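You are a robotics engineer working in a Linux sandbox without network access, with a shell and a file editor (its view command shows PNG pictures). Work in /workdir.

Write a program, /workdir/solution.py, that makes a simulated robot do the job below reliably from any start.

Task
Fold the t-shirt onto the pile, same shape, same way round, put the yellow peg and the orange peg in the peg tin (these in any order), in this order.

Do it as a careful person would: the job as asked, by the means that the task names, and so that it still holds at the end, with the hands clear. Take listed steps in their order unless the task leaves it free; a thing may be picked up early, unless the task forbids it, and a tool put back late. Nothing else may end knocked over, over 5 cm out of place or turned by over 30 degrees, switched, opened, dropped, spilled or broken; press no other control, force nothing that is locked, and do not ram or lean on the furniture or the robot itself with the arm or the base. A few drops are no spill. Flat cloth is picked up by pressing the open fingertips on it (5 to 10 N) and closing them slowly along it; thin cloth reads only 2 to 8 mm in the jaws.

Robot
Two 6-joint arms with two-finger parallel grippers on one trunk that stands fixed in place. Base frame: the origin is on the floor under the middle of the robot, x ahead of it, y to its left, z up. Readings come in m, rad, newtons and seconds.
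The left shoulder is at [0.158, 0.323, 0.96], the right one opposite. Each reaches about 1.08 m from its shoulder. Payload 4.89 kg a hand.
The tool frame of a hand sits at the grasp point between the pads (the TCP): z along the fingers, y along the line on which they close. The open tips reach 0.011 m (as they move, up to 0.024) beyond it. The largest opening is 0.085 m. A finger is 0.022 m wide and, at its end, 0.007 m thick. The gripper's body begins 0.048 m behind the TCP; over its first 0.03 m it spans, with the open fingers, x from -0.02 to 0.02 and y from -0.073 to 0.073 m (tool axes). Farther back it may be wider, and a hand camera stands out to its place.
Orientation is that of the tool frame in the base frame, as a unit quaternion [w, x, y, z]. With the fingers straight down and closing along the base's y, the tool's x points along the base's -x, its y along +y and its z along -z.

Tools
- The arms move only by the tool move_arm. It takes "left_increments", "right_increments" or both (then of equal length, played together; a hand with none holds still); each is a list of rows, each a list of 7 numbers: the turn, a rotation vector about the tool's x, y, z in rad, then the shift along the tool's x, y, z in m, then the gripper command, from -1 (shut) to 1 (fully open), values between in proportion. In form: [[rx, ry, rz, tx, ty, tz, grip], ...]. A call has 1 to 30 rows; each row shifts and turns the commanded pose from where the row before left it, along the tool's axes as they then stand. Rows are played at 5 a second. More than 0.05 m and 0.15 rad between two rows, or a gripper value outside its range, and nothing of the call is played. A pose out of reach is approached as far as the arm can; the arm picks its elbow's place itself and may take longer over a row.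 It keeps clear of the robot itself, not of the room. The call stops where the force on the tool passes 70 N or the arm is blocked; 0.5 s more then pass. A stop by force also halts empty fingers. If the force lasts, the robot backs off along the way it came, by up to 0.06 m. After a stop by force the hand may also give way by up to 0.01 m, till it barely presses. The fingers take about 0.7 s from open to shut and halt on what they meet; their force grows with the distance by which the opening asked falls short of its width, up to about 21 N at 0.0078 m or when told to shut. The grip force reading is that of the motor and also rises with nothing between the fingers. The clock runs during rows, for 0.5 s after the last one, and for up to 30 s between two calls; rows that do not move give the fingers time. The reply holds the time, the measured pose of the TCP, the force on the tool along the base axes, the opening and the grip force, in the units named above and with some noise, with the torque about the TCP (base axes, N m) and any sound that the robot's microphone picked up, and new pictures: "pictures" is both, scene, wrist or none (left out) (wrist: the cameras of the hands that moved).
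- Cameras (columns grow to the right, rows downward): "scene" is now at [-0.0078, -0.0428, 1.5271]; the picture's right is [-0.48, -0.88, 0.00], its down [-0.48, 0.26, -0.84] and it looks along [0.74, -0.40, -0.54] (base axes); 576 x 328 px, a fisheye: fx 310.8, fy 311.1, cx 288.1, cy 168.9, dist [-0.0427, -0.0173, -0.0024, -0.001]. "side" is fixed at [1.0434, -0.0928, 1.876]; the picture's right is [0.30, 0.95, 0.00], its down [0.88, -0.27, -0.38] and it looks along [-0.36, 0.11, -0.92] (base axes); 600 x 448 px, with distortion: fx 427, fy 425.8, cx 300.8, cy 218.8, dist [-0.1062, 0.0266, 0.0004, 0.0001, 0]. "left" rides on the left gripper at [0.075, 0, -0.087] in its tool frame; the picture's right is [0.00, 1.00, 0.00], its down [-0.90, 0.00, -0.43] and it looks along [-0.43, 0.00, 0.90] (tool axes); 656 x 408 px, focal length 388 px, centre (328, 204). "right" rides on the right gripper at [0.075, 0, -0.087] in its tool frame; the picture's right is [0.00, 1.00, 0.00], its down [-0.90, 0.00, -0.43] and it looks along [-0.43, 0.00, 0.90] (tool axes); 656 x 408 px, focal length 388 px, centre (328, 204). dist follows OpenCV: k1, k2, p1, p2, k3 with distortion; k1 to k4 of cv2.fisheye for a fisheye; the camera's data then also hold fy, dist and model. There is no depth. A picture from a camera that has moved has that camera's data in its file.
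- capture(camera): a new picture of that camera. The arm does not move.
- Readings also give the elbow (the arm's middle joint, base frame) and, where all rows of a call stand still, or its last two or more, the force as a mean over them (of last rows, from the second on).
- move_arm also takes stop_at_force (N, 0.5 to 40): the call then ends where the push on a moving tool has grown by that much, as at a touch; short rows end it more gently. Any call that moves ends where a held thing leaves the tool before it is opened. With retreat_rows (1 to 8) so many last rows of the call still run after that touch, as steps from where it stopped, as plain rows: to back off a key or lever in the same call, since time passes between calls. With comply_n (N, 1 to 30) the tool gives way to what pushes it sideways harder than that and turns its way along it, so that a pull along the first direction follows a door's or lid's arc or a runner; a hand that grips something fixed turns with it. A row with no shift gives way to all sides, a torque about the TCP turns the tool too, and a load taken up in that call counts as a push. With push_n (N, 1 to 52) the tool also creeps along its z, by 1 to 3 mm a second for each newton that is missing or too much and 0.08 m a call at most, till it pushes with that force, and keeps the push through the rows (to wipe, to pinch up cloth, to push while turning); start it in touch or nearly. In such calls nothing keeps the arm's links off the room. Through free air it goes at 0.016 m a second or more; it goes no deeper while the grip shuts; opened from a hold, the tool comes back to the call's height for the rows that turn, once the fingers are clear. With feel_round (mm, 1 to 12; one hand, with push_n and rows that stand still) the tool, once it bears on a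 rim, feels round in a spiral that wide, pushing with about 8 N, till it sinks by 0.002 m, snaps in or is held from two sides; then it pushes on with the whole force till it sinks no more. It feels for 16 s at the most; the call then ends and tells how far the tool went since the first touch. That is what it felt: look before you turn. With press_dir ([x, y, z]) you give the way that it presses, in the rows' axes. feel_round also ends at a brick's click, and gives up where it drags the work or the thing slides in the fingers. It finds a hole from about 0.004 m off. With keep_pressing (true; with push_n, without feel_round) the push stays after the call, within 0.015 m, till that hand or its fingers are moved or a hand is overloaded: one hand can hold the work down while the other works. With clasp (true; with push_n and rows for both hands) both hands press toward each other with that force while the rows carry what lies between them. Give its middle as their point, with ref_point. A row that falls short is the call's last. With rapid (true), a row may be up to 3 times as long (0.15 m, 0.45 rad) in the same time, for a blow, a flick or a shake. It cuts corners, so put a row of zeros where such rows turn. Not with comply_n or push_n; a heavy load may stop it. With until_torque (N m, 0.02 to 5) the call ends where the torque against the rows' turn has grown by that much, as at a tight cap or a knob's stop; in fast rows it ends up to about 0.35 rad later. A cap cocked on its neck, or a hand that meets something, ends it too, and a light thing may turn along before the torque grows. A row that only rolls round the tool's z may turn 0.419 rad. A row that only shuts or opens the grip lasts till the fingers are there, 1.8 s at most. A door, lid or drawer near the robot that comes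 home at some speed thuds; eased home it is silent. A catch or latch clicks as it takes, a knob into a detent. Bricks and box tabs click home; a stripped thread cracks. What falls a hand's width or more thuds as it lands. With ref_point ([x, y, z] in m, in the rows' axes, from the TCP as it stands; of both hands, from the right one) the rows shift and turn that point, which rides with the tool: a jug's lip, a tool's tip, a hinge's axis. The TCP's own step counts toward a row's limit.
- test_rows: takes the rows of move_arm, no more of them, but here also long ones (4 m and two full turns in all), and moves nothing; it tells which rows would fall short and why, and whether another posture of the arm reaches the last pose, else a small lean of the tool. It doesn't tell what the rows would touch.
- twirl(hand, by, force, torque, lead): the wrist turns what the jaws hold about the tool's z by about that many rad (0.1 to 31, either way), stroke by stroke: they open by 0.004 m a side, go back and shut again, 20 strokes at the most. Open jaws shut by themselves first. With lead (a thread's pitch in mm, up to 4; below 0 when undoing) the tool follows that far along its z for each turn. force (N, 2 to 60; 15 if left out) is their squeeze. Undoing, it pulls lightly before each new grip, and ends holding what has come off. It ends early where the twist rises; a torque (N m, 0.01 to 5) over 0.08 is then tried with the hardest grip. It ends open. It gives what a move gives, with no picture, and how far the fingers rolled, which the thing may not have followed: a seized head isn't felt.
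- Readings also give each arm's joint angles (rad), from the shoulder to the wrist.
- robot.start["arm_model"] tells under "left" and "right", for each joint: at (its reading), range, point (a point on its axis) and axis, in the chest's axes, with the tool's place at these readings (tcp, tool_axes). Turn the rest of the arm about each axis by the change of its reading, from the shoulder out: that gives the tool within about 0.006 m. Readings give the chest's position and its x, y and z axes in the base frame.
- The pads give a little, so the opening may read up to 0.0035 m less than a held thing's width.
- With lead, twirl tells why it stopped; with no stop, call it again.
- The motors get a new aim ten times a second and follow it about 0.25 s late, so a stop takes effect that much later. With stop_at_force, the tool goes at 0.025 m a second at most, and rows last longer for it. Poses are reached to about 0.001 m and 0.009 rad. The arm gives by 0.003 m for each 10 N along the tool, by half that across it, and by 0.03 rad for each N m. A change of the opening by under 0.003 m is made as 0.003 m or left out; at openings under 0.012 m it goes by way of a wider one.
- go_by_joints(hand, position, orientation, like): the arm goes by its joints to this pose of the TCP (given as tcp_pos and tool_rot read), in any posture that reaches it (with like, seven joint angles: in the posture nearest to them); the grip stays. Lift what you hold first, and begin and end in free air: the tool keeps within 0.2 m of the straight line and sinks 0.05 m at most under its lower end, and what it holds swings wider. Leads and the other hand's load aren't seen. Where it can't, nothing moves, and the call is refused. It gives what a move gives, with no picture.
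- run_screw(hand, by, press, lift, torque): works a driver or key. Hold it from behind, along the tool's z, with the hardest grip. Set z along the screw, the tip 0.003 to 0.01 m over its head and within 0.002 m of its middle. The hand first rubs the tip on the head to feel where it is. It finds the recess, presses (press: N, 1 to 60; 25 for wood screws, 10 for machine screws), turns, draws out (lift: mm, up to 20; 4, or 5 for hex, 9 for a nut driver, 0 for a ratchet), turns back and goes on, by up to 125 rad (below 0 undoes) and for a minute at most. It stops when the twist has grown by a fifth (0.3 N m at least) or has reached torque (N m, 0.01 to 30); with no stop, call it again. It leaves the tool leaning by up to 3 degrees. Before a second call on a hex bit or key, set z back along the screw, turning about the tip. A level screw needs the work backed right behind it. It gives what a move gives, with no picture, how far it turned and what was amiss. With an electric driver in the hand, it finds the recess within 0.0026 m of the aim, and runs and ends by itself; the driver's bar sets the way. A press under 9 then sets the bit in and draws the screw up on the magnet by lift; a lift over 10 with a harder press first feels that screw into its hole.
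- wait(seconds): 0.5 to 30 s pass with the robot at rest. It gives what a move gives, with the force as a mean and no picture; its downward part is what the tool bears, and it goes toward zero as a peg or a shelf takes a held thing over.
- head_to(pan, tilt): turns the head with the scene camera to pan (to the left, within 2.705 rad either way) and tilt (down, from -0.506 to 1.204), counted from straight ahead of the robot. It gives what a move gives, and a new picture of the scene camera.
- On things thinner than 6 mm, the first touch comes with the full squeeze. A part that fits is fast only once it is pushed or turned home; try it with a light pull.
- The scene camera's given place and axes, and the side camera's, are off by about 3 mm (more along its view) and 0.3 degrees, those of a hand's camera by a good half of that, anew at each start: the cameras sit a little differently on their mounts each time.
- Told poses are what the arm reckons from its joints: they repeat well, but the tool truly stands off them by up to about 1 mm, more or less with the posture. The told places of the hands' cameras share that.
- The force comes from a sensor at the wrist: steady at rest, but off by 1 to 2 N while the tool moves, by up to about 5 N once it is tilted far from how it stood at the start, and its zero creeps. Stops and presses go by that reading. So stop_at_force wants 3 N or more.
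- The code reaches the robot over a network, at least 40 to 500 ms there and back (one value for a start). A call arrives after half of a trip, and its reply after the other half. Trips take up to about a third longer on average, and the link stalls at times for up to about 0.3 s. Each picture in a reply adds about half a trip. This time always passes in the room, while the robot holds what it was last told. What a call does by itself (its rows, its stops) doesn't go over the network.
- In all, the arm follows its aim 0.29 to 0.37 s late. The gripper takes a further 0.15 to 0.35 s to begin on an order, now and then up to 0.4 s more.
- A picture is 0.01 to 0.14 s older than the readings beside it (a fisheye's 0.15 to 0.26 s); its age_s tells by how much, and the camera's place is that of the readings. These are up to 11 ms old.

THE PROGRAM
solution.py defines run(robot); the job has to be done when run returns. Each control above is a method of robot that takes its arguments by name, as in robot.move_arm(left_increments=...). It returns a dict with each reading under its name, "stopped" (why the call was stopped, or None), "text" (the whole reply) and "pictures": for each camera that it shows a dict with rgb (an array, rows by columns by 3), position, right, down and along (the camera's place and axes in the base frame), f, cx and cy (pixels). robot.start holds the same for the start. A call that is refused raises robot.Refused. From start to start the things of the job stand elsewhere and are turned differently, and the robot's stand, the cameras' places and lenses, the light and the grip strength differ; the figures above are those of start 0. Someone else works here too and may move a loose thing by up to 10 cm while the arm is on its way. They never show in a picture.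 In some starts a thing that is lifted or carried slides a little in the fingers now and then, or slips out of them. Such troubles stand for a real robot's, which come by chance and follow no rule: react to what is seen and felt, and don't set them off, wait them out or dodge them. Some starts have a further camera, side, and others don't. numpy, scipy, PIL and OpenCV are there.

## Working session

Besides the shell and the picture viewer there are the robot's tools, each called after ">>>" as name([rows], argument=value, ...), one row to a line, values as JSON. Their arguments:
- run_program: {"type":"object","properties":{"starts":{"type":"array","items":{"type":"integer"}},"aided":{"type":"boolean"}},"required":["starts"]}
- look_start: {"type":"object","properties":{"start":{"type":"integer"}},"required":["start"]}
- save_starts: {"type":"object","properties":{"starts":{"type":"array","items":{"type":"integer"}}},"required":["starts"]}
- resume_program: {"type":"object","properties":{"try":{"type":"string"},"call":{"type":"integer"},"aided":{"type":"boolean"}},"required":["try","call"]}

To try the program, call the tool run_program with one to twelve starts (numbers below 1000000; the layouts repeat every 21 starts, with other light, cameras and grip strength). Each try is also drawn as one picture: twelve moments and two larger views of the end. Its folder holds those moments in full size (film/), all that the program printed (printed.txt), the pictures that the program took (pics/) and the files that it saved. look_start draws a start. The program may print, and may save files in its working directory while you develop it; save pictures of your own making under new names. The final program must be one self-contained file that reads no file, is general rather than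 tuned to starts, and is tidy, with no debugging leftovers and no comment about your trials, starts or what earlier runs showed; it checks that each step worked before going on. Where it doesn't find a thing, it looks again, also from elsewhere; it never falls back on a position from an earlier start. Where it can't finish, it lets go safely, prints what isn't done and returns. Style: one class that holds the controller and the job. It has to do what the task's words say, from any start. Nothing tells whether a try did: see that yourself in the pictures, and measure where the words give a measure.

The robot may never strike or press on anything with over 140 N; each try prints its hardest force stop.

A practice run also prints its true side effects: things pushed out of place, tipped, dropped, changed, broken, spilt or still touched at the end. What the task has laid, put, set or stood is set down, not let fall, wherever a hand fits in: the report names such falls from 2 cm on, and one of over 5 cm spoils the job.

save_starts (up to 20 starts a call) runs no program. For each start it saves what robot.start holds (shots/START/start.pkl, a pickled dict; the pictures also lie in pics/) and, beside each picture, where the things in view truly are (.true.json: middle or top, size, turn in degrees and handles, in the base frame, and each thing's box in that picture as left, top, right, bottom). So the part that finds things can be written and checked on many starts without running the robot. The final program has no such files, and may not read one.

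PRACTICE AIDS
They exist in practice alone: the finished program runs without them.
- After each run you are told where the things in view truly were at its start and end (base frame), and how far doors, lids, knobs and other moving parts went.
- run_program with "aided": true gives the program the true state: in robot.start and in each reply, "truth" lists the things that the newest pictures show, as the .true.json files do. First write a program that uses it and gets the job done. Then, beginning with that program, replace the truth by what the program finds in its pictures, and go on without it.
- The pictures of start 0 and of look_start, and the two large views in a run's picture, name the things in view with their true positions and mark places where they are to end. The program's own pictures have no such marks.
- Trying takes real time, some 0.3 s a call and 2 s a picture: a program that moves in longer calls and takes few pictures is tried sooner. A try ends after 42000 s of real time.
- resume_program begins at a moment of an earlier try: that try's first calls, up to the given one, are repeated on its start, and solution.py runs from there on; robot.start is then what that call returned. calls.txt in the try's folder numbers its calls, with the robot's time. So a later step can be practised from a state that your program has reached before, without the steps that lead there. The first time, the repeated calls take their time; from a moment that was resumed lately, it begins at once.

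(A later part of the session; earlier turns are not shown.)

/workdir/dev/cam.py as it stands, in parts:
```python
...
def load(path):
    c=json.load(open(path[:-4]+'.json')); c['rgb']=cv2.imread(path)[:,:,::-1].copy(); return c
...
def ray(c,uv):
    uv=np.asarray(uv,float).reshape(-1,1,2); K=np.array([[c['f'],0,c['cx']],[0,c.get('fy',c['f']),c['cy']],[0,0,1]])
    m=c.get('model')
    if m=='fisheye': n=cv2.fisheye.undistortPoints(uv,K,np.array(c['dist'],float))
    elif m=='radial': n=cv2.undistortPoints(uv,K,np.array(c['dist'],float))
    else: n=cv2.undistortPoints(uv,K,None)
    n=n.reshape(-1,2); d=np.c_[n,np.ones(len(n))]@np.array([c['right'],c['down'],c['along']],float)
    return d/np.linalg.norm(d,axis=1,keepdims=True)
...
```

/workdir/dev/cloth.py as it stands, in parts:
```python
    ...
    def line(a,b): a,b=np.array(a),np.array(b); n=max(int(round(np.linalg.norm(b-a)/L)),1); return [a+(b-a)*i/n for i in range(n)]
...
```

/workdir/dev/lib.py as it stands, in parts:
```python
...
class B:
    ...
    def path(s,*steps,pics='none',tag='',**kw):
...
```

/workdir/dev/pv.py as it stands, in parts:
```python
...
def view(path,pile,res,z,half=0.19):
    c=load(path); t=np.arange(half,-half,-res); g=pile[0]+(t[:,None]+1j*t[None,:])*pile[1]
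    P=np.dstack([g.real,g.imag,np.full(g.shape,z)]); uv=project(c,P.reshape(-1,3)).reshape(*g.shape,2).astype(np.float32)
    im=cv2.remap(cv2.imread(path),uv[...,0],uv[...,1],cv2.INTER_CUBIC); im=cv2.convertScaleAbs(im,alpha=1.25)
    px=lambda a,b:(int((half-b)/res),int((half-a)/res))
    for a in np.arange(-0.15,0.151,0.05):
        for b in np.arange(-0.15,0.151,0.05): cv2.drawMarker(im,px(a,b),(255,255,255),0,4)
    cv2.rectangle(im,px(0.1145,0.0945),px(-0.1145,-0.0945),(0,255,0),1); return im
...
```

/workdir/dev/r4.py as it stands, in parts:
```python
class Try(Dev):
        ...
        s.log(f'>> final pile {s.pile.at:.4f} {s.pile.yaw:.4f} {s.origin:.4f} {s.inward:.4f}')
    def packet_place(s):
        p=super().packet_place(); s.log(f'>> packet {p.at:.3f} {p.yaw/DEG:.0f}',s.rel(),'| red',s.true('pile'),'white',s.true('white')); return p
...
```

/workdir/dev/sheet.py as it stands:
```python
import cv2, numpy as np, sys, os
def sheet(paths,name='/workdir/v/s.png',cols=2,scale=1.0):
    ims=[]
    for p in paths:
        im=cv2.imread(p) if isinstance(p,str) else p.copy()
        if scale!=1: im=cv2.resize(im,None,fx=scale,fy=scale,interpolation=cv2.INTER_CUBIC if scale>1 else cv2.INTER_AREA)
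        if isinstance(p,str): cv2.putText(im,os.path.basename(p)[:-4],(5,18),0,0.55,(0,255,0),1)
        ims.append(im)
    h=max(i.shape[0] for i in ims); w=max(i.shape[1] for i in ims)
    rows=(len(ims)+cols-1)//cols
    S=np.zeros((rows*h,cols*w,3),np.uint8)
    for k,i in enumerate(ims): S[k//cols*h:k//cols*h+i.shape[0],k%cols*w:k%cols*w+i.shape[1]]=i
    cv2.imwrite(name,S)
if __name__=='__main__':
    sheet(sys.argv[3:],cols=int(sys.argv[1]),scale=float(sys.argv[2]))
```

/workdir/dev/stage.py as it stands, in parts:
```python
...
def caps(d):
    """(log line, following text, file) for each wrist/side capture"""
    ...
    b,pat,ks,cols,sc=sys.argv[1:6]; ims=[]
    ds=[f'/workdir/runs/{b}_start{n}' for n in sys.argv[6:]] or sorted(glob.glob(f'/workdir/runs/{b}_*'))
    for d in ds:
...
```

View /workdir/v/s.png

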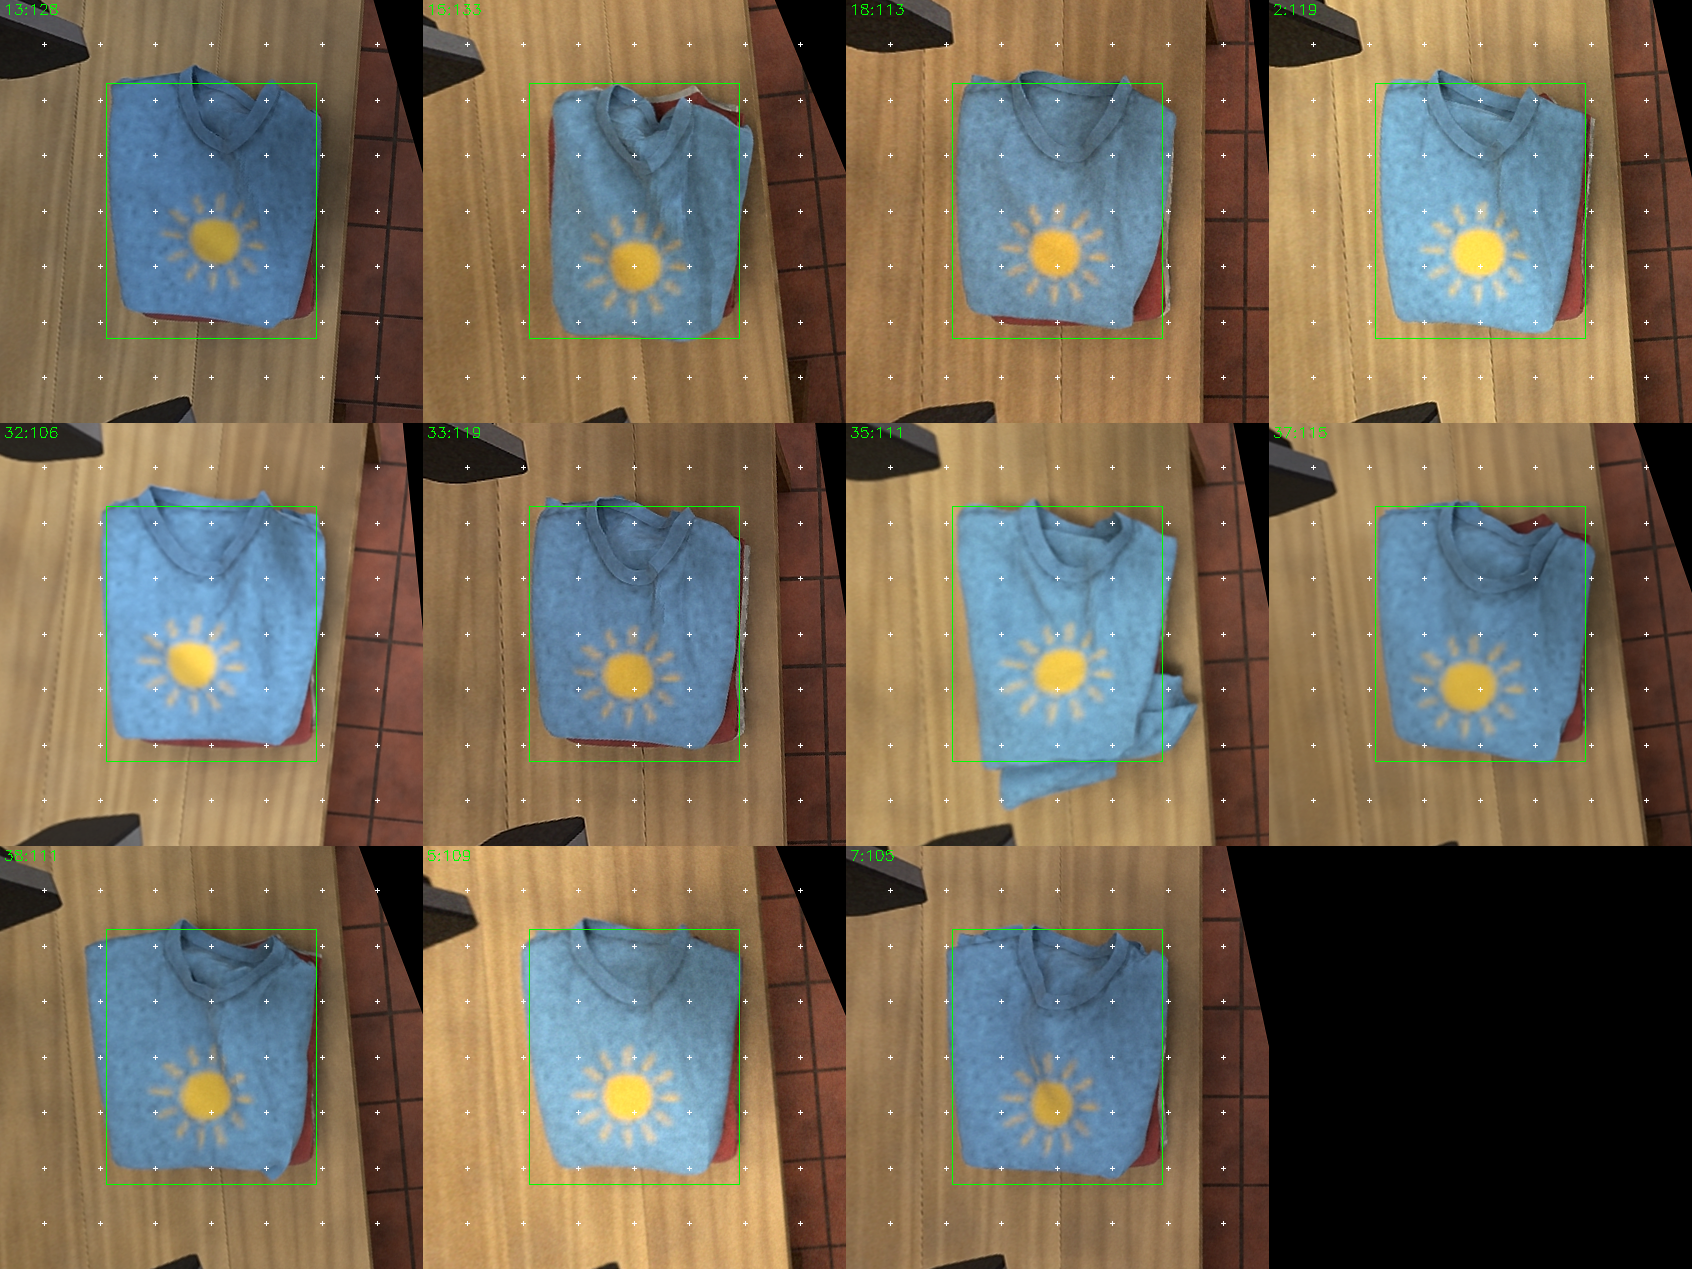

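```bash
cd /workdir && python3 dev/stage.py 012 'side_look' 0,1,2 3 0.8 2 5 32 38 18
```

```text
(no output)
```

View /workdir/v/s.png

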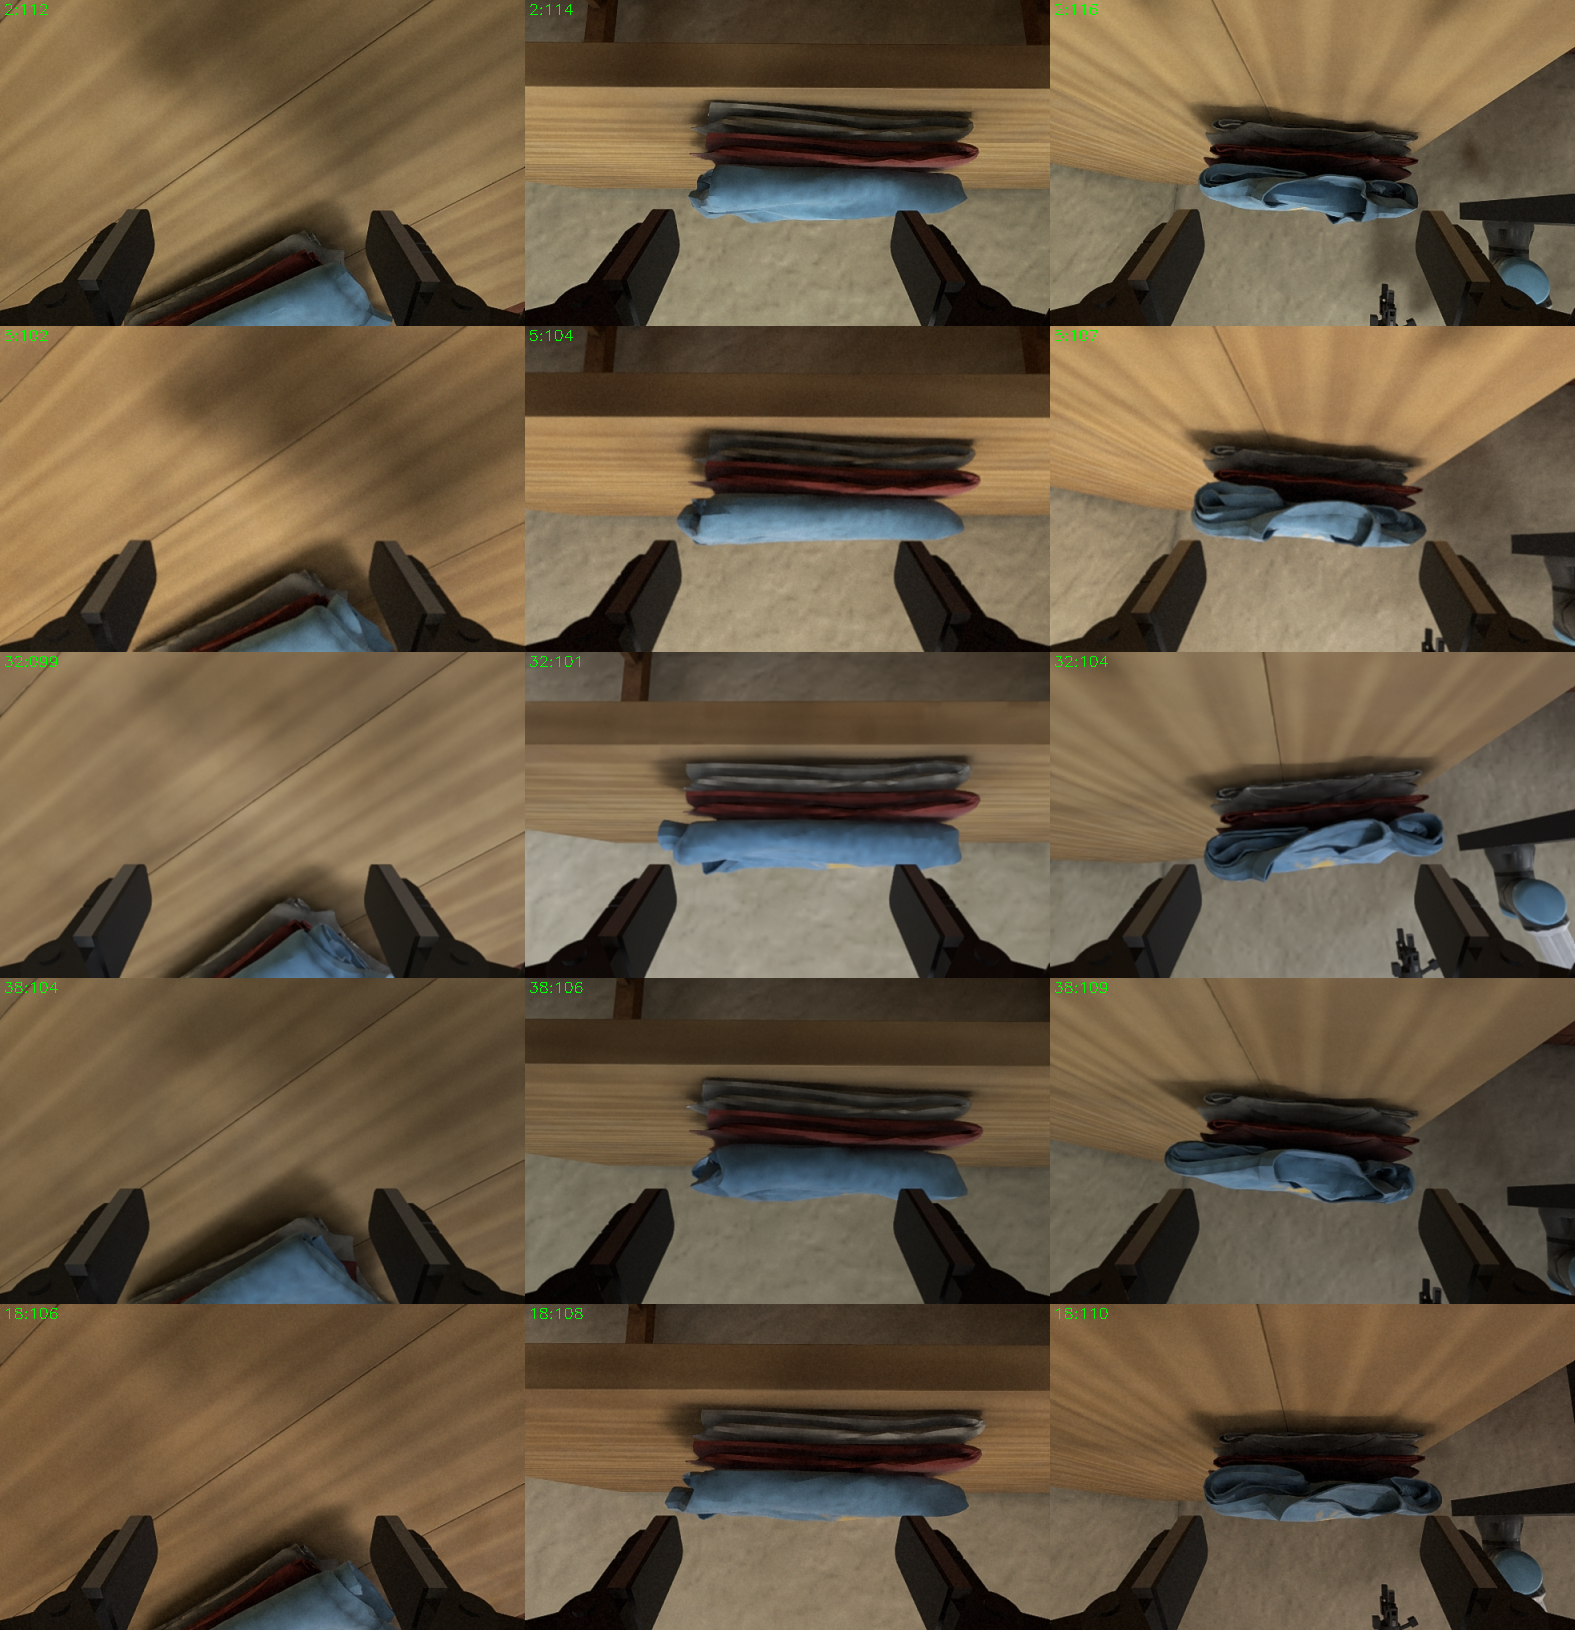

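```bash
cd /workdir && for n in 6 15 38 13 35; do echo "== $n"; grep -E '>> (spots|push|see pile|pile )|Stopped' runs/012_start$n/printed.txt | grep -v 'stops so far' | sed 's/^\[[^]]*\] //' | cut -c1-170; done; python3 dev/stage.py 012 'snap<clamp' 0 3 0.8
```

```text
== 6
>> pile 0.246-0.530j -23.1 size 0.220+0.183j h 0.0405 true 0.251-0.533j -113
>> spots Place(at=(0.115-0.20500000000000929j), yaw=-1.6231562043547265) 0.11499999999999072 0.0801744950361344
>> see pile 0.246-0.530j -22.8 true 0.251-0.533j -113
>> push 0.246-0.530j -23 -> 0.182-0.645j -42 diff 0.22 dir -90
>> see pile 0.174-0.637j -48.0 true 0.177-0.641j -138
>> push 0.174-0.637j -48 -> 0.239-0.583j -57 diff 0.16 dir 90
>> see pile 0.236-0.589j -58.3 true 0.238-0.592j -148
>> push 0.236-0.589j -58 -> 0.115-0.205j -93 diff 0.19 dir -180
>> see pile 0.236-0.588j -58.7 true 0.238-0.592j -148
>> push 0.236-0.588j -59 -> 0.115-0.205j -93 diff 0.17 dir -180
>> see pile 0.236-0.589j -58.3 true 0.238-0.592j -148
>> push 0.236-0.589j -58 -> 0.115-0.205j -93 diff 0.19 dir -180
>> see pile 0.236-0.589j -58.3 true 0.238-0.592j -148
>> push 0.236-0.589j -58 -> 0.115-0.205j -93 diff 0.19 dir -180
>> see pile 0.236-0.589j -58.3 true 0.238-0.592j -148
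>> push 0.236-0.589j -58 -> 0.115-0.205j -93 diff 0.19 dir -180
>> see pile 0.236-0.588j -58.3 true 0.238-0.592j -148
>> push 0.236-0.588j -58 -> 0.115-0.205j -93 diff 0.19 dir -180
>> see pile 0.236-0.589j -58.4 true 0.238-0.592j -148
>> push 0.236-0.589j -58 -> 0.115-0.205j -93 diff 0.18 dir -180
>> see pile 0.236-0.589j -58.0 true 0.238-0.592j -148
Stopped: the pile would not go where it should. Not done: folding the t-shirt onto the pile; putting the pile and the tin back; putting the pegs in the tin.
== 15
>> pile 0.180-0.580j -11.3 size 0.218+0.180j h 0.0403 true 0.185-0.580j -102
>> spots Place(at=(0.115-0.21000000000000707j), yaw=-1.6231562043547265) 0.10999999999999294 0.08015758585428677
>> see pile 0.179-0.579j -11.3 true 0.185-0.580j -102
>> push 0.179-0.579j -11 -> 0.249-0.444j -41 diff 0.45 dir 90
>> see pile 0.248-0.438j -38.7 true 0.252-0.441j -128
>> push 0.248-0.438j -39 -> 0.115-0.210j -93 diff 0.59 dir -180
>> see pile 0.104-0.204j -82.9 true 0.104-0.204j -172
>> push 0.104-0.204j -83 -> 0.227-0.210j -88 diff 0.30 dir 90
>> see pile 0.225-0.205j -85.5 true 0.226-0.206j -175
>> push 0.225-0.205j -86 -> 0.115-0.210j -93 diff 0.08 dir -90
>> see pile 0.225-0.205j -85.5 true 0.226-0.206j -175
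>> push 0.225-0.205j -86 -> 0.115-0.210j -93 diff 0.08 dir -90
>> see pile 0.223-0.205j -84.9 true 0.226-0.206j -175
>> push 0.223-0.205j -85 -> 0.115-0.210j -93 diff 0.10 dir -90
>> see pile 0.224-0.206j -85.5 true 0.226-0.206j -175
>> push 0.224-0.206j -86 -> 0.115-0.210j -93 diff 0.09 dir -90
>> see pile 0.108-0.203j -96.1 true 0.110-0.203j 173
>> push 0.108-0.203j -96 -> 0.219-0.493j -17 diff 0.56 dir 0
>> see pile 0.221-0.498j -22.8 true 0.220-0.489j -114
>> push 0.221-0.498j -23 -> 0.179-0.579j -11 diff 0.43 dir -90
>> see pile 0.178-0.595j -12.0 true 0.175-0.585j -103
>> push 0.178-0.595j -12 -> 0.179-0.579j -11 diff 0.28 dir 90
>> see pile 0.177-0.588j -10.3 true 0.174-0.580j -102
== 38
>> pile 0.233-0.384j 0.9 size 0.219+0.181j h 0.0404 true 0.237-0.382j -89
>> spots Place(at=(0.115-0.2150000000000114j), yaw=-1.6231562043547265) 0.1049999999999886 0.08001648515997227
>> see pile 0.234-0.385j 1.8 true 0.237-0.382j -89
>> push 0.234-0.385j 2 -> 0.195-0.530j -32 diff 0.52 dir -90
>> see pile 0.191-0.529j -36.3 true 0.193-0.528j -126
>> push 0.191-0.529j -36 -> 0.239-0.466j -45 diff 0.14 dir 90
>> see pile 0.237-0.471j -45.0 true 0.238-0.471j -134
>> push 0.237-0.471j -45 -> 0.115-0.215j -93 diff 0.48 dir -180
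>> see pile 0.101-0.214j -82.3 true 0.101-0.213j -173
>> push 0.101-0.214j -82 -> 0.164-0.204j -81 diff 0.06 dir 90
>> see pile 0.160-0.202j -79.8 true 0.159-0.201j -170
>> push 0.160-0.202j -80 -> 0.115-0.215j -93 diff 0.47 dir -90
>> see pile 0.116-0.210j -95.3 true 0.115-0.209j 174
>> push 0.116-0.210j -95 -> 0.194-0.504j -23 diff 0.60 dir 0
>> see pile 0.190-0.509j -24.4 true 0.193-0.503j -116
>> push 0.190-0.509j -24 -> 0.234-0.385j 2 diff 0.34 dir 90
>> see pile 0.225-0.398j 4.5 true 0.226-0.388j -86
>> push 0.225-0.398j 5 -> 0.231-0.457j -1 diff 0.18 dir -90
>> see pile 0.228-0.468j -1.6 true 0.231-0.458j -94
>> push 0.228-0.468j -2 -> 0.234-0.385j 2 diff 0.17 dir 90
>> see pile 0.228-0.401j 5.4 true 0.229-0.390j -87
== 13
>> pile 0.184-0.476j 8.1 size 0.218+0.179j h 0.0398 true 0.189-0.474j -84
>> spots Place(at=(0.115-0.12000000000001021j), yaw=-1.6231562043547265) 0.1999999999999898 0.07988329828400918
>> see pile 0.184-0.475j 7.7 true 0.189-0.474j -84
>> push 0.184-0.475j 8 -> 0.182-0.305j -16 diff 0.19 dir 90
>> see pile 0.178-0.299j -12.2 true 0.183-0.301j -102
>> push 0.178-0.299j -12 -> 0.093-0.469j -34 diff 0.29 dir -90
>> see pile 0.089-0.468j -36.9 true 0.093-0.470j -127
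>> push 0.089-0.468j -37 -> 0.188-0.363j -63 diff 0.28 dir 90
>> see pile 0.185-0.368j -61.1 true 0.188-0.370j -152
>> push 0.185-0.368j -61 -> 0.115-0.120j -93 diff 0.36 dir -180
>> see pile 0.109-0.120j -85.6 true 0.110-0.121j -176
>> push 0.109-0.120j -86 -> 0.113-0.295j -94 diff 0.12 dir 0
>> see pile 0.112-0.292j -94.1 true 0.113-0.293j 177
>> push 0.112-0.292j -94 -> 0.148-0.517j -36 diff 0.57 dir 0
>> see pile 0.139-0.515j -38.6 true 0.145-0.513j -130
>> push 0.139-0.515j -39 -> 0.190-0.357j -9 diff 0.50 dir 90
>> see pile 0.188-0.372j -2.7 true 0.192-0.362j -97
>> push 0.188-0.372j -3 -> 0.184-0.475j 8 diff 0.19 dir -90
>> see pile 0.186-0.479j 4.4 true 0.192-0.475j -85
== 35
>> pile 0.200-0.425j 26.6 size 0.219+0.180j h 0.0410 true 0.203-0.421j -65
>> spots Place(at=(0.115-0.3400000000000114j), yaw=-1.6231562043547265) -0.020000000000011398 -0.020000000000011398
>> see pile 0.200-0.425j 26.6 true 0.203-0.421j -65
>> push 0.200-0.425j 27 -> 0.253-0.540j 16 diff 0.15 dir -90
>> see pile 0.250-0.538j 15.7 true 0.254-0.535j -76
>> push 0.250-0.538j 16 -> 0.088-0.574j -5 diff 0.30 dir -180
>> see pile 0.098-0.578j -0.0 true 0.088-0.574j -94
>> push 0.098-0.578j -0 -> 0.276-0.321j -83 diff 0.44 dir 90
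>> see pile 0.269-0.308j -79.4 true 0.270-0.309j -170
>> push 0.269-0.308j -79 -> 0.115-0.340j -93 diff 0.33 dir -90
>> see pile 0.116-0.336j -93.6 true 0.117-0.336j 175
>> push 0.116-0.336j -94 -> 0.120-0.469j -71 diff 0.45 dir 0
>> see pile 0.115-0.483j -77.2 true 0.115-0.480j -167
>> push 0.115-0.483j -77 -> 0.276-0.360j -24 diff 0.59 dir 90
>> see pile 0.270-0.363j -25.4 true 0.270-0.363j -113
>> push 0.270-0.363j -25 -> 0.237-0.526j 15 diff 0.44 dir -90
>> see pile 0.232-0.525j 8.1 true 0.239-0.525j -77
>> push 0.232-0.525j 8 -> 0.200-0.425j 27 diff 0.38 dir 90
>> see pile 0.202-0.427j 23.7 true 0.210-0.426j -61
```

View /workdir/v/s.png

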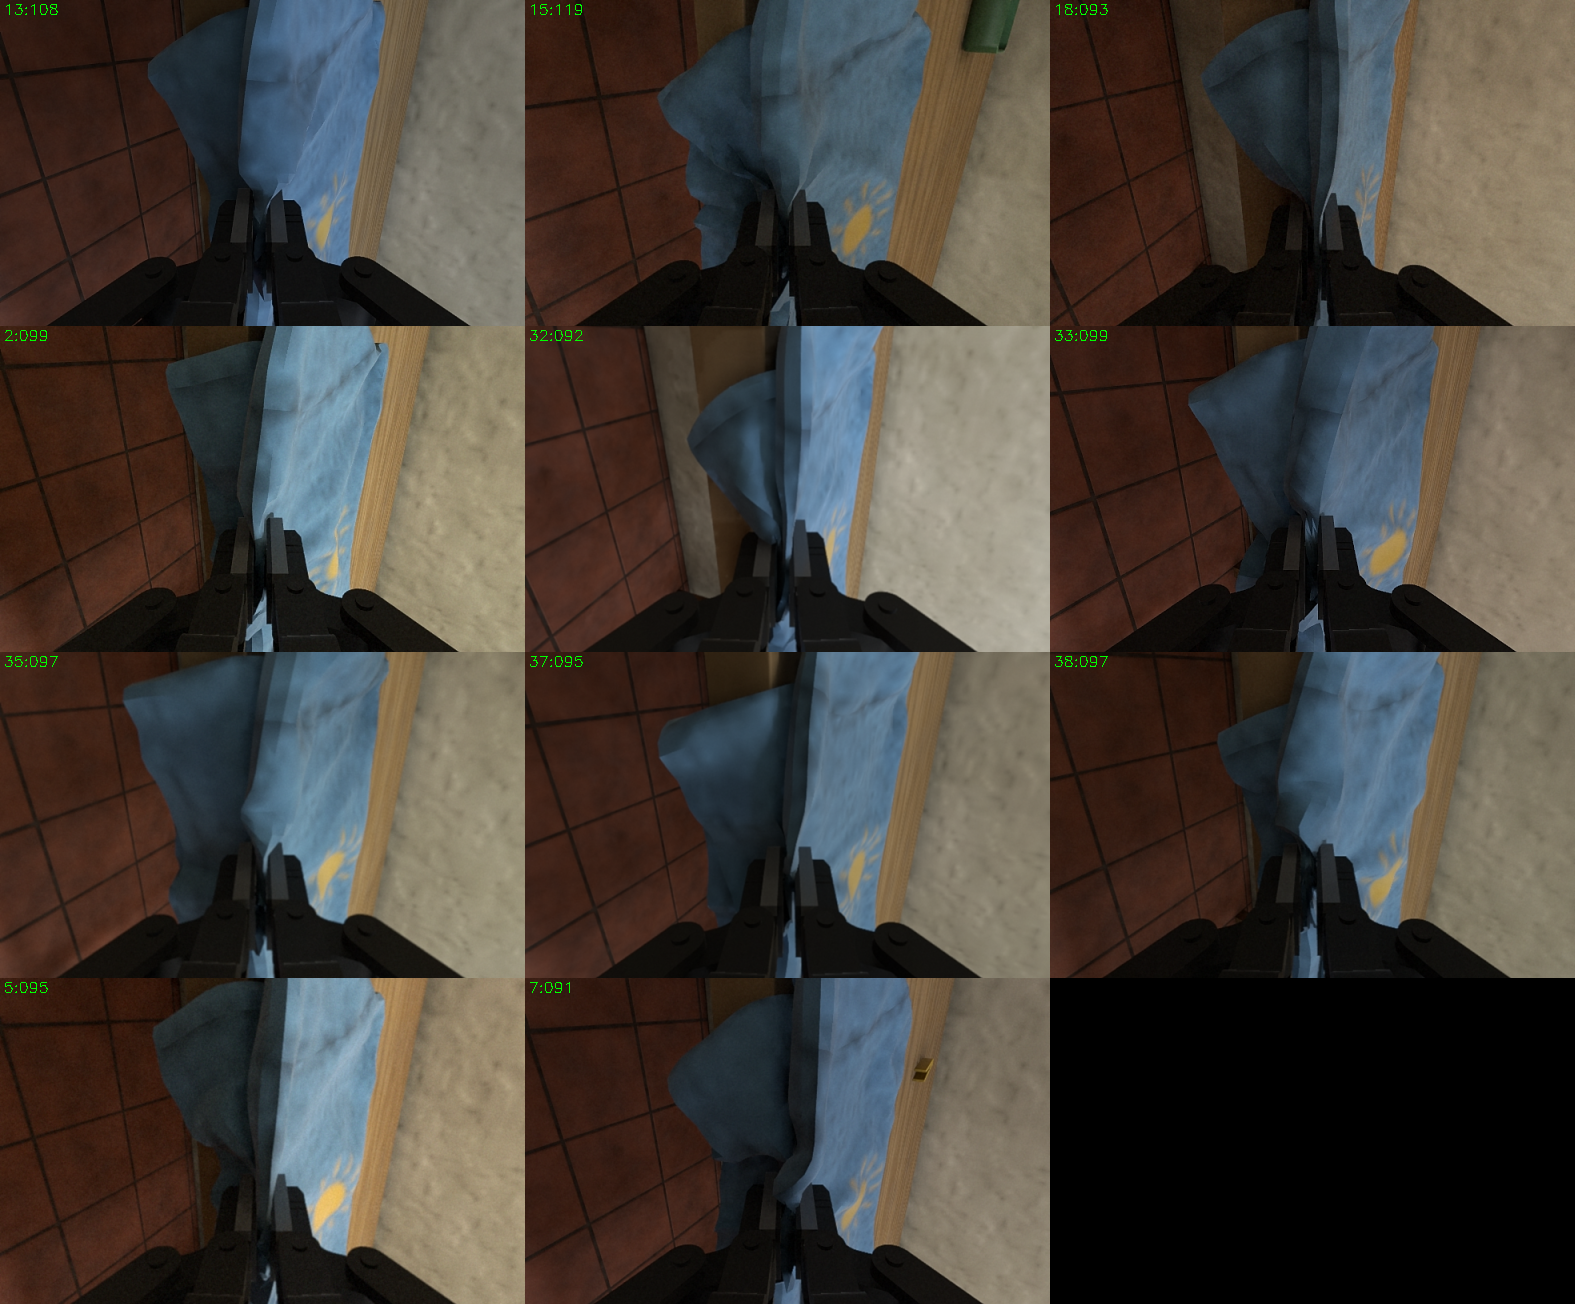

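```bash
cd /workdir && grep -v 'stops so far' runs/012_start6/printed.txt | grep -A9 -m2 'push 0.236-0.58' | cut -c1-220; echo; grep -v 'stops so far' runs/012_start15/printed.txt | grep -A7 -E 'push 0.22[345]-0.20' | cut -c1-220; ls runs/012_start6 runs/012_start6/pics | head -30
```

```text
[65 139.2|1454] >> push 0.236-0.589j -58 -> 0.115-0.205j -93 diff 0.19 dir -180
[66 141.9|1461] move_arm push_pile<push_pile<slide_pile 6 R r: 0.310-0.734j z0.034 F[ 0.1 -0.1  0.9] o0.0784
[67 143.1|1465] move_arm push_pile<push_pile<slide_pile 23  r: 0.310-0.734j z0.034 F[ 0.  -0.2  1.2] o0.0784
   ! right hand out of reach, approached as far as the arm can: row 1 (row 1: joint 3 at its end (1 is at the shoulder); short by 0.027 m and 0.0 rad)
[68 146.7|1476] move_arm look_at<look_at<inspect 9 R l: -0.242+0.419j z0.300 F[ 0.1 -0.1 -0.2] o0.0853 r: 0.031-0.228j z0.311 F[ 0.3 -0.4  0.1] o0.0844
[69 146.7|1477] capture look_at<look_at<inspect right 
[70 149.4|1484] move_arm rest<sightings<inspect 3 R l: -0.242+0.421j z0.300 F[ 0.3 -0.4 -0.3] o0.0853 r: -0.239-0.420j z0.300 F[0.2 0.2 0.5] o0.0844
[71 150.7|1489] head_to scene_picture<sightings<inspect  
[72 152.8|1495] move_arm look_at<look_at<inspect 5 R l: -0.242+0.421j z0.300 F[-0.3 -0.1 -0.2] o0.0853 r: 0.160-0.561j z0.309 F[ 0.2 -0.8  0.5] o0.0844
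[73 152.8|1496] capture look_at<look_at<inspect right 
--
[73 152.8|1497] >> push 0.236-0.588j -59 -> 0.115-0.205j -93 diff 0.17 dir -180
[74 155.6|1504] move_arm push_pile<push_pile<slide_pile 6 R r: 0.310-0.732j z0.035 F[ 0.  -0.1  1.3] o0.0784
[75 156.9|1507] move_arm push_pile<push_pile<slide_pile 23  r: 0.310-0.732j z0.035 F[ 0.  -0.2  1.3] o0.0784
   ! right hand out of reach, approached as far as the arm can: row 1 (row 1: joint 3 at its end (1 is at the shoulder); short by 0.028 m and 0.0 rad)
[76 159.7|1514] move_arm look_at<look_at<inspect 9 R l: -0.241+0.420j z0.301 F[ 0.  -0.4 -0.1] o0.0853 r: 0.028-0.230j z0.311 F[ 0.4 -0.1  0.6] o0.0832
[77 159.7|1517] capture look_at<look_at<inspect right 
[78 161.7|1521] move_arm rest<sightings<inspect 3 R l: -0.242+0.420j z0.300 F[-0.1 -0.1 -0.2] o0.0853 r: -0.239-0.420j z0.300 F[0.3 0.  0.6] o0.0832
[79 163.0|1526] head_to scene_picture<sightings<inspect  
[80 166.0|1534] move_arm look_at<look_at<inspect 5 R l: -0.242+0.419j z0.300 F[-0.4 -0.1 -0.1] o0.0853 r: 0.160-0.560j z0.309 F[ 0.1 -0.1  0.3] o0.0832
[81 166.0|1536] capture look_at<look_at<inspect right 

[69 141.7|1762] >> push 0.225-0.205j -86 -> 0.115-0.210j -93 diff 0.08 dir -90
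[70 143.9|1768] move_arm push_pile<push_pile<slide_pile 6 R r: 0.367-0.201j z0.054 F[0.3 0.7 1.5] o0.0783
   ! right hand out of reach, approached as far as the arm can: row 5 (row 5: joint 3 at its end (1 is at the shoulder); short by 0.019 m and 0.035 rad)
[71 144.7|1770] move_arm push_pile<push_pile<slide_pile 13  r: 0.366-0.200j z0.041 F[0.3 0.1 1.2] o0.0783
   ! right hand out of reach, approached as far as the arm can: row 1 (row 1: joint 3 at its end (1 is at the shoulder); short by 0.033 m and 0.035 rad)
[72 147.0|1777] move_arm look_at<look_at<inspect 7 R l: -0.241+0.420j z0.300 F[0.5 0.3 0.4] o0.0849 r: 0.028-0.236j z0.310 F[0.2 0.3 0.3] o0.0831
[73 147.0|1778] capture look_at<look_at<inspect right 
[73 147.0|1778] >> see pile 0.225-0.205j -85.5 true 0.226-0.206j -175
[73 147.0|1778] >> push 0.225-0.205j -86 -> 0.115-0.210j -93 diff 0.08 dir -90
[74 149.2|1784] move_arm push_pile<push_pile<slide_pile 7 R r: 0.367-0.199j z0.054 F[0.4 0.  0.1] o0.0783
   ! right hand out of reach, approached as far as the arm can: row 6 (row 6: joint 3 at its end (1 is at the shoulder); short by 0.019 m and 0.035 rad)
[75 150.1|1788] move_arm push_pile<push_pile<slide_pile 13  r: 0.366-0.200j z0.031 F[0.6 0.9 1.8] o0.0783
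   ! right hand out of reach, approached as far as the arm can: row 1 (row 1: joint 3 at its end (1 is at the shoulder); short by 0.023 m and 0.017 rad)
[76 152.3|1794] move_arm look_at<look_at<inspect 7 R l: -0.241+0.420j z0.300 F[0.2 0.  0.4] o0.0849 r: 0.029-0.231j z0.312 F[-0.3  0.4  0.3] o0.0852
[77 152.3|1795] capture look_at<look_at<inspect right 
[77 152.3|1795] >> see pile 0.223-0.205j -84.9 true 0.226-0.206j -175
[77 152.3|1795] >> push 0.223-0.205j -85 -> 0.115-0.210j -93 diff 0.10 dir -90
[78 155.1|1802] move_arm push_pile<push_pile<slide_pile 7 R r: 0.364-0.202j z0.045 F[-0.2  0.6  1.3] o0.0771
   ! right hand out of reach, approached as far as the arm can: row 6 (row 6: joint 3 at its end (1 is at the shoulder); short by 0.012 m and 0.017 rad)
[79 156.1|1805] move_arm push_pile<push_pile<slide_pile 13  r: 0.364-0.200j z0.020 F[0.5 0.8 1.6] o0.0771
   ! right hand out of reach, approached as far as the arm can: row 1 (row 1: joint 3 at its end (1 is at the shoulder); short by 0.013 m and 0.0 rad)
[80 158.4|1810] move_arm look_at<look_at<inspect 7 R l: -0.241+0.420j z0.300 F[0.6 0.1 0.3] o0.0849 r: 0.028-0.235j z0.310 F[ 0.1 -0.1  0.7] o0.0852
[81 158.4|1812] capture look_at<look_at<inspect right 
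[81 158.4|1812] >> see pile 0.224-0.206j -85.5 true 0.226-0.206j -175
[81 158.4|1812] >> push 0.224-0.206j -86 -> 0.115-0.210j -93 diff 0.09 dir -90
[82 161.1|1820] move_arm push_pile<push_pile<slide_pile 7 R r: 0.366-0.201j z0.047 F[0.3 0.4 1.9] o0.0771
   ! right hand out of reach, approached as far as the arm can: row 6 (row 6: joint 3 at its end (1 is at the shoulder); short by 0.012 m and 0.017 rad)
[83 164.4|1835] move_arm push_pile<push_pile<slide_pile 13  r: 0.242-0.222j z0.001 F[-2.2  0.7  4. ] o0.0777
[84 166.3|1841] move_arm look_at<look_at<inspect 6 R l: -0.241+0.420j z0.300 F[0.2 0.3 0.6] o0.0849 r: 0.023-0.236j z0.302 F[ 0.2 -0.1  0.8] o0.0831
[85 166.3|1842] capture look_at<look_at<inspect right 
[85 166.3|1842] >> see pile 0.108-0.203j -96.1 true 0.110-0.203j 173
[86 168.2|1848] move_arm look_at<look_at<see_spread_shirt 5 R l: -0.006+0.089j z0.420 F[0.8 0.2 0.8] o0.0849 r: -0.238-0.419j z0.293 F[0.  0.5 0.5] o0.0831
runs/012_start6:
calls.txt
film
film.png
pics
printed.txt
solution.py

runs/012_start6/pics:
000_left.json
000_left.png
000_right.json
000_right.png
000_scene.json
000_scene.png
000_side.json
000_side.png
002_scene.json
002_scene.png
003_scene.json
003_scene.png
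012_right.json
012_right.png
018_left.json
018_left.png
020_left.json
020_left.png
029_left.json
029_left.png
039_left.json
```

```bash
cd /workdir && cat dev/cam.py; cat > /tmp/hz.py <<'E'
import sys,re; sys.path.insert(0,'/workdir/dev')
from cam import *; from stage import caps
px={13:(148,68),15:(660-525,97),18:(1202-1050,80),2:(167,370-326),32:(687-525,440-326),33:(1189-1050,402-326),35:(124,692-652),37:(660-525,750-652),38:(1218-1050,738-652),5:(154,1043-978),7:(668-525,1082-978)}
for n,p in px.items():
    d=f'/workdir/runs/012_start{n}'; T=open(d+'/printed.txt').read()
    org,inw=re.findall(r'>> table \((\S+)\) (\S+)',T)[-1]; org=complex(org); inw=np.exp(1j*np.radians(float(inw)))
    c=complex(re.search(r'>> fold line.*corners \S+ (\S+)',T)[1]); b=org+c*inw
    cam=load([x for x in caps(d) if 'snap<clamp' in x[0]][0][2]); r=ray(cam,np.array([p])/0.8)[0]; t=(b.imag-cam['position'][1])/r[1]
    t2=(b.real-cam['position'][0])/r[0]; print(n,f'{c:.3f}',(cam['position']+t2*r-[org.real,b.imag,.74]).round(3),round(org.real,4))
E
python3 /tmp/hz.py
```

```text
import numpy as np, cv2, json
def load(path):
    c=json.load(open(path[:-4]+'.json')); c['rgb']=cv2.imread(path)[:,:,::-1].copy(); return c
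def project(c,P):
    A=np.array([c['right'],c['down'],c['along']],float); q=(np.asarray(P,float)-np.array(c['position']))@A.T
    z=np.maximum(q[...,2],1e-6); x=q[...,0]/z; y=q[...,1]/z
    m=c.get('model')
    if m=='fisheye':
        k=c['dist']; r=np.hypot(x,y)+1e-12; t=np.minimum(np.arctan(r),1.3); s=t*(1+k[0]*t**2+k[1]*t**4+k[2]*t**6+k[3]*t**8)/r; x=x*s;y=y*s
    elif m=='radial':
        k=c['dist']; r2=x*x+y*y; s=1+k[0]*r2+k[1]*r2*r2; x,y=x*s+2*k[2]*x*y+k[3]*(r2+2*x*x),y*s+k[2]*(r2+2*y*y)+2*k[3]*x*y
    return np.stack([c['f']*x+c['cx'],c.get('fy',c['f'])*y+c['cy']],-1)
def ray(c,uv):
    uv=np.asarray(uv,float).reshape(-1,1,2); K=np.array([[c['f'],0,c['cx']],[0,c.get('fy',c['f']),c['cy']],[0,0,1]])
    m=c.get('model')
    if m=='fisheye': n=cv2.fisheye.undistortPoints(uv,K,np.array(c['dist'],float))
    elif m=='radial': n=cv2.undistortPoints(uv,K,np.array(c['dist'],float))
    else: n=cv2.undistortPoints(uv,K,None)
    n=n.reshape(-1,2); d=np.c_[n,np.ones(len(n))]@np.array([c['right'],c['down'],c['along']],float)
    return d/np.linalg.norm(d,axis=1,keepdims=True)
def onplane(c,uv,z):
    d=ray(c,uv); p=np.array(c['position']); return p+d*((z-p[2])/d[:,2])[:,None]
def ortho(c,x0,x1,y0,y1,res,z=0.74):
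    xs=np.arange(x1,x0,-res); ys=np.arange(y1,y0,-res)
    P=np.stack([*np.meshgrid(xs,ys,indexing='ij'),np.full((len(xs),len(ys)),z)],-1)
    uv=project(c,P).astype(np.float32)
    return cv2.remap(np.ascontiguousarray(c['rgb'][:,:,::-1]),uv[...,0],uv[...,1],cv2.INTER_LINEAR)
13 -0.011+0.376j [-0.012 -0.018 -0.045] 0.7515
15 -0.014+0.278j [-0.013 -0.021 -0.045] 0.6996
18 -0.017+0.148j [-0.018 -0.015 -0.029] 0.6021
2 -0.016+0.159j [-0.016 -0.002 -0.026] 0.601
32 -0.019+0.220j [-0.018 -0.019 -0.024] 0.6514
33 -0.015+0.162j [-0.015 -0.021 -0.043] 0.6014
35 -0.014+0.157j [-0.014 -0.007 -0.049] 0.6003
37 -0.015+0.218j [-0.013 -0.016 -0.047] 0.6498
38 -0.022+0.265j [-0.022 -0.002 -0.026] 0.7011
5 -0.019+0.312j [-0.02  -0.013 -0.029] 0.7012
7 -0.018+0.231j [-0.018 -0.027 -0.04 ] 0.6512
```

```bash
cd /workdir && cat > dev/endv.py <<'E'
"""endv.py batch [starts]: last look at the packet, ortho in the true red frame, plus truth measures"""
import sys,re,glob; sys.path.insert(0,'/workdir/dev')
from cam import *; from sheet import sheet; from stage import caps; from pv import view
b=sys.argv[1]; K=int(sys.argv[2]); ims=[]
for d in [f'/workdir/runs/{b}_start{n}' for n in sys.argv[3:]] or sorted(glob.glob(f'/workdir/runs/{b}_*'),key=lambda d:int(d.split('start')[1])):
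    T=open(d+'/printed.txt').read(); c=[x for x in caps(d) if 'packet_place' in x[0]]
    if not c: continue
    org,inw=re.findall(r'>> table \((\S+)\) (\S+)',T)[-1]; org=complex(org); inw=np.exp(1j*np.radians(float(inw)))
    P=re.findall(r'>> packet .*top (\S+) \| red true (\S+) (\S+) white true (\S+) (\S+)',T); top,at,ya,wat,wya=P[K]
    im=view(c[K][2],(org+complex(at)*inw,np.exp(1j*np.radians(float(ya)+90))*inw),0.0009,0.74+0.057,0.17)
    cv2.putText(im,f"{d.split('start')[-1]} top {top}",(3,14),0,0.5,(0,255,0),1); ims.append(im)
sheet(ims,cols=4)
E
python3 dev/endv.py 012 -1; grep -c 'left the tool' runs/*/printed.txt | grep -v ':0'; grep -B1 -h 'left the tool' runs/*/printed.txt | grep move_arm | awk '{print $4}' | sort | uniq -c
```

```text
runs/006_start10/printed.txt:2
runs/006_start31/printed.txt:1
runs/010_start29/printed.txt:1
runs/010_start34/printed.txt:1
runs/011_start18/printed.txt:1
runs/011_start33/printed.txt:1
      1 carry_cloth<halve_onto_pile<halve_onto_pile
      1 carry_cloth<tuck<tuck
      1 pinch<tuck<tuck
      1 tuck<tuck<tuck_sides
```

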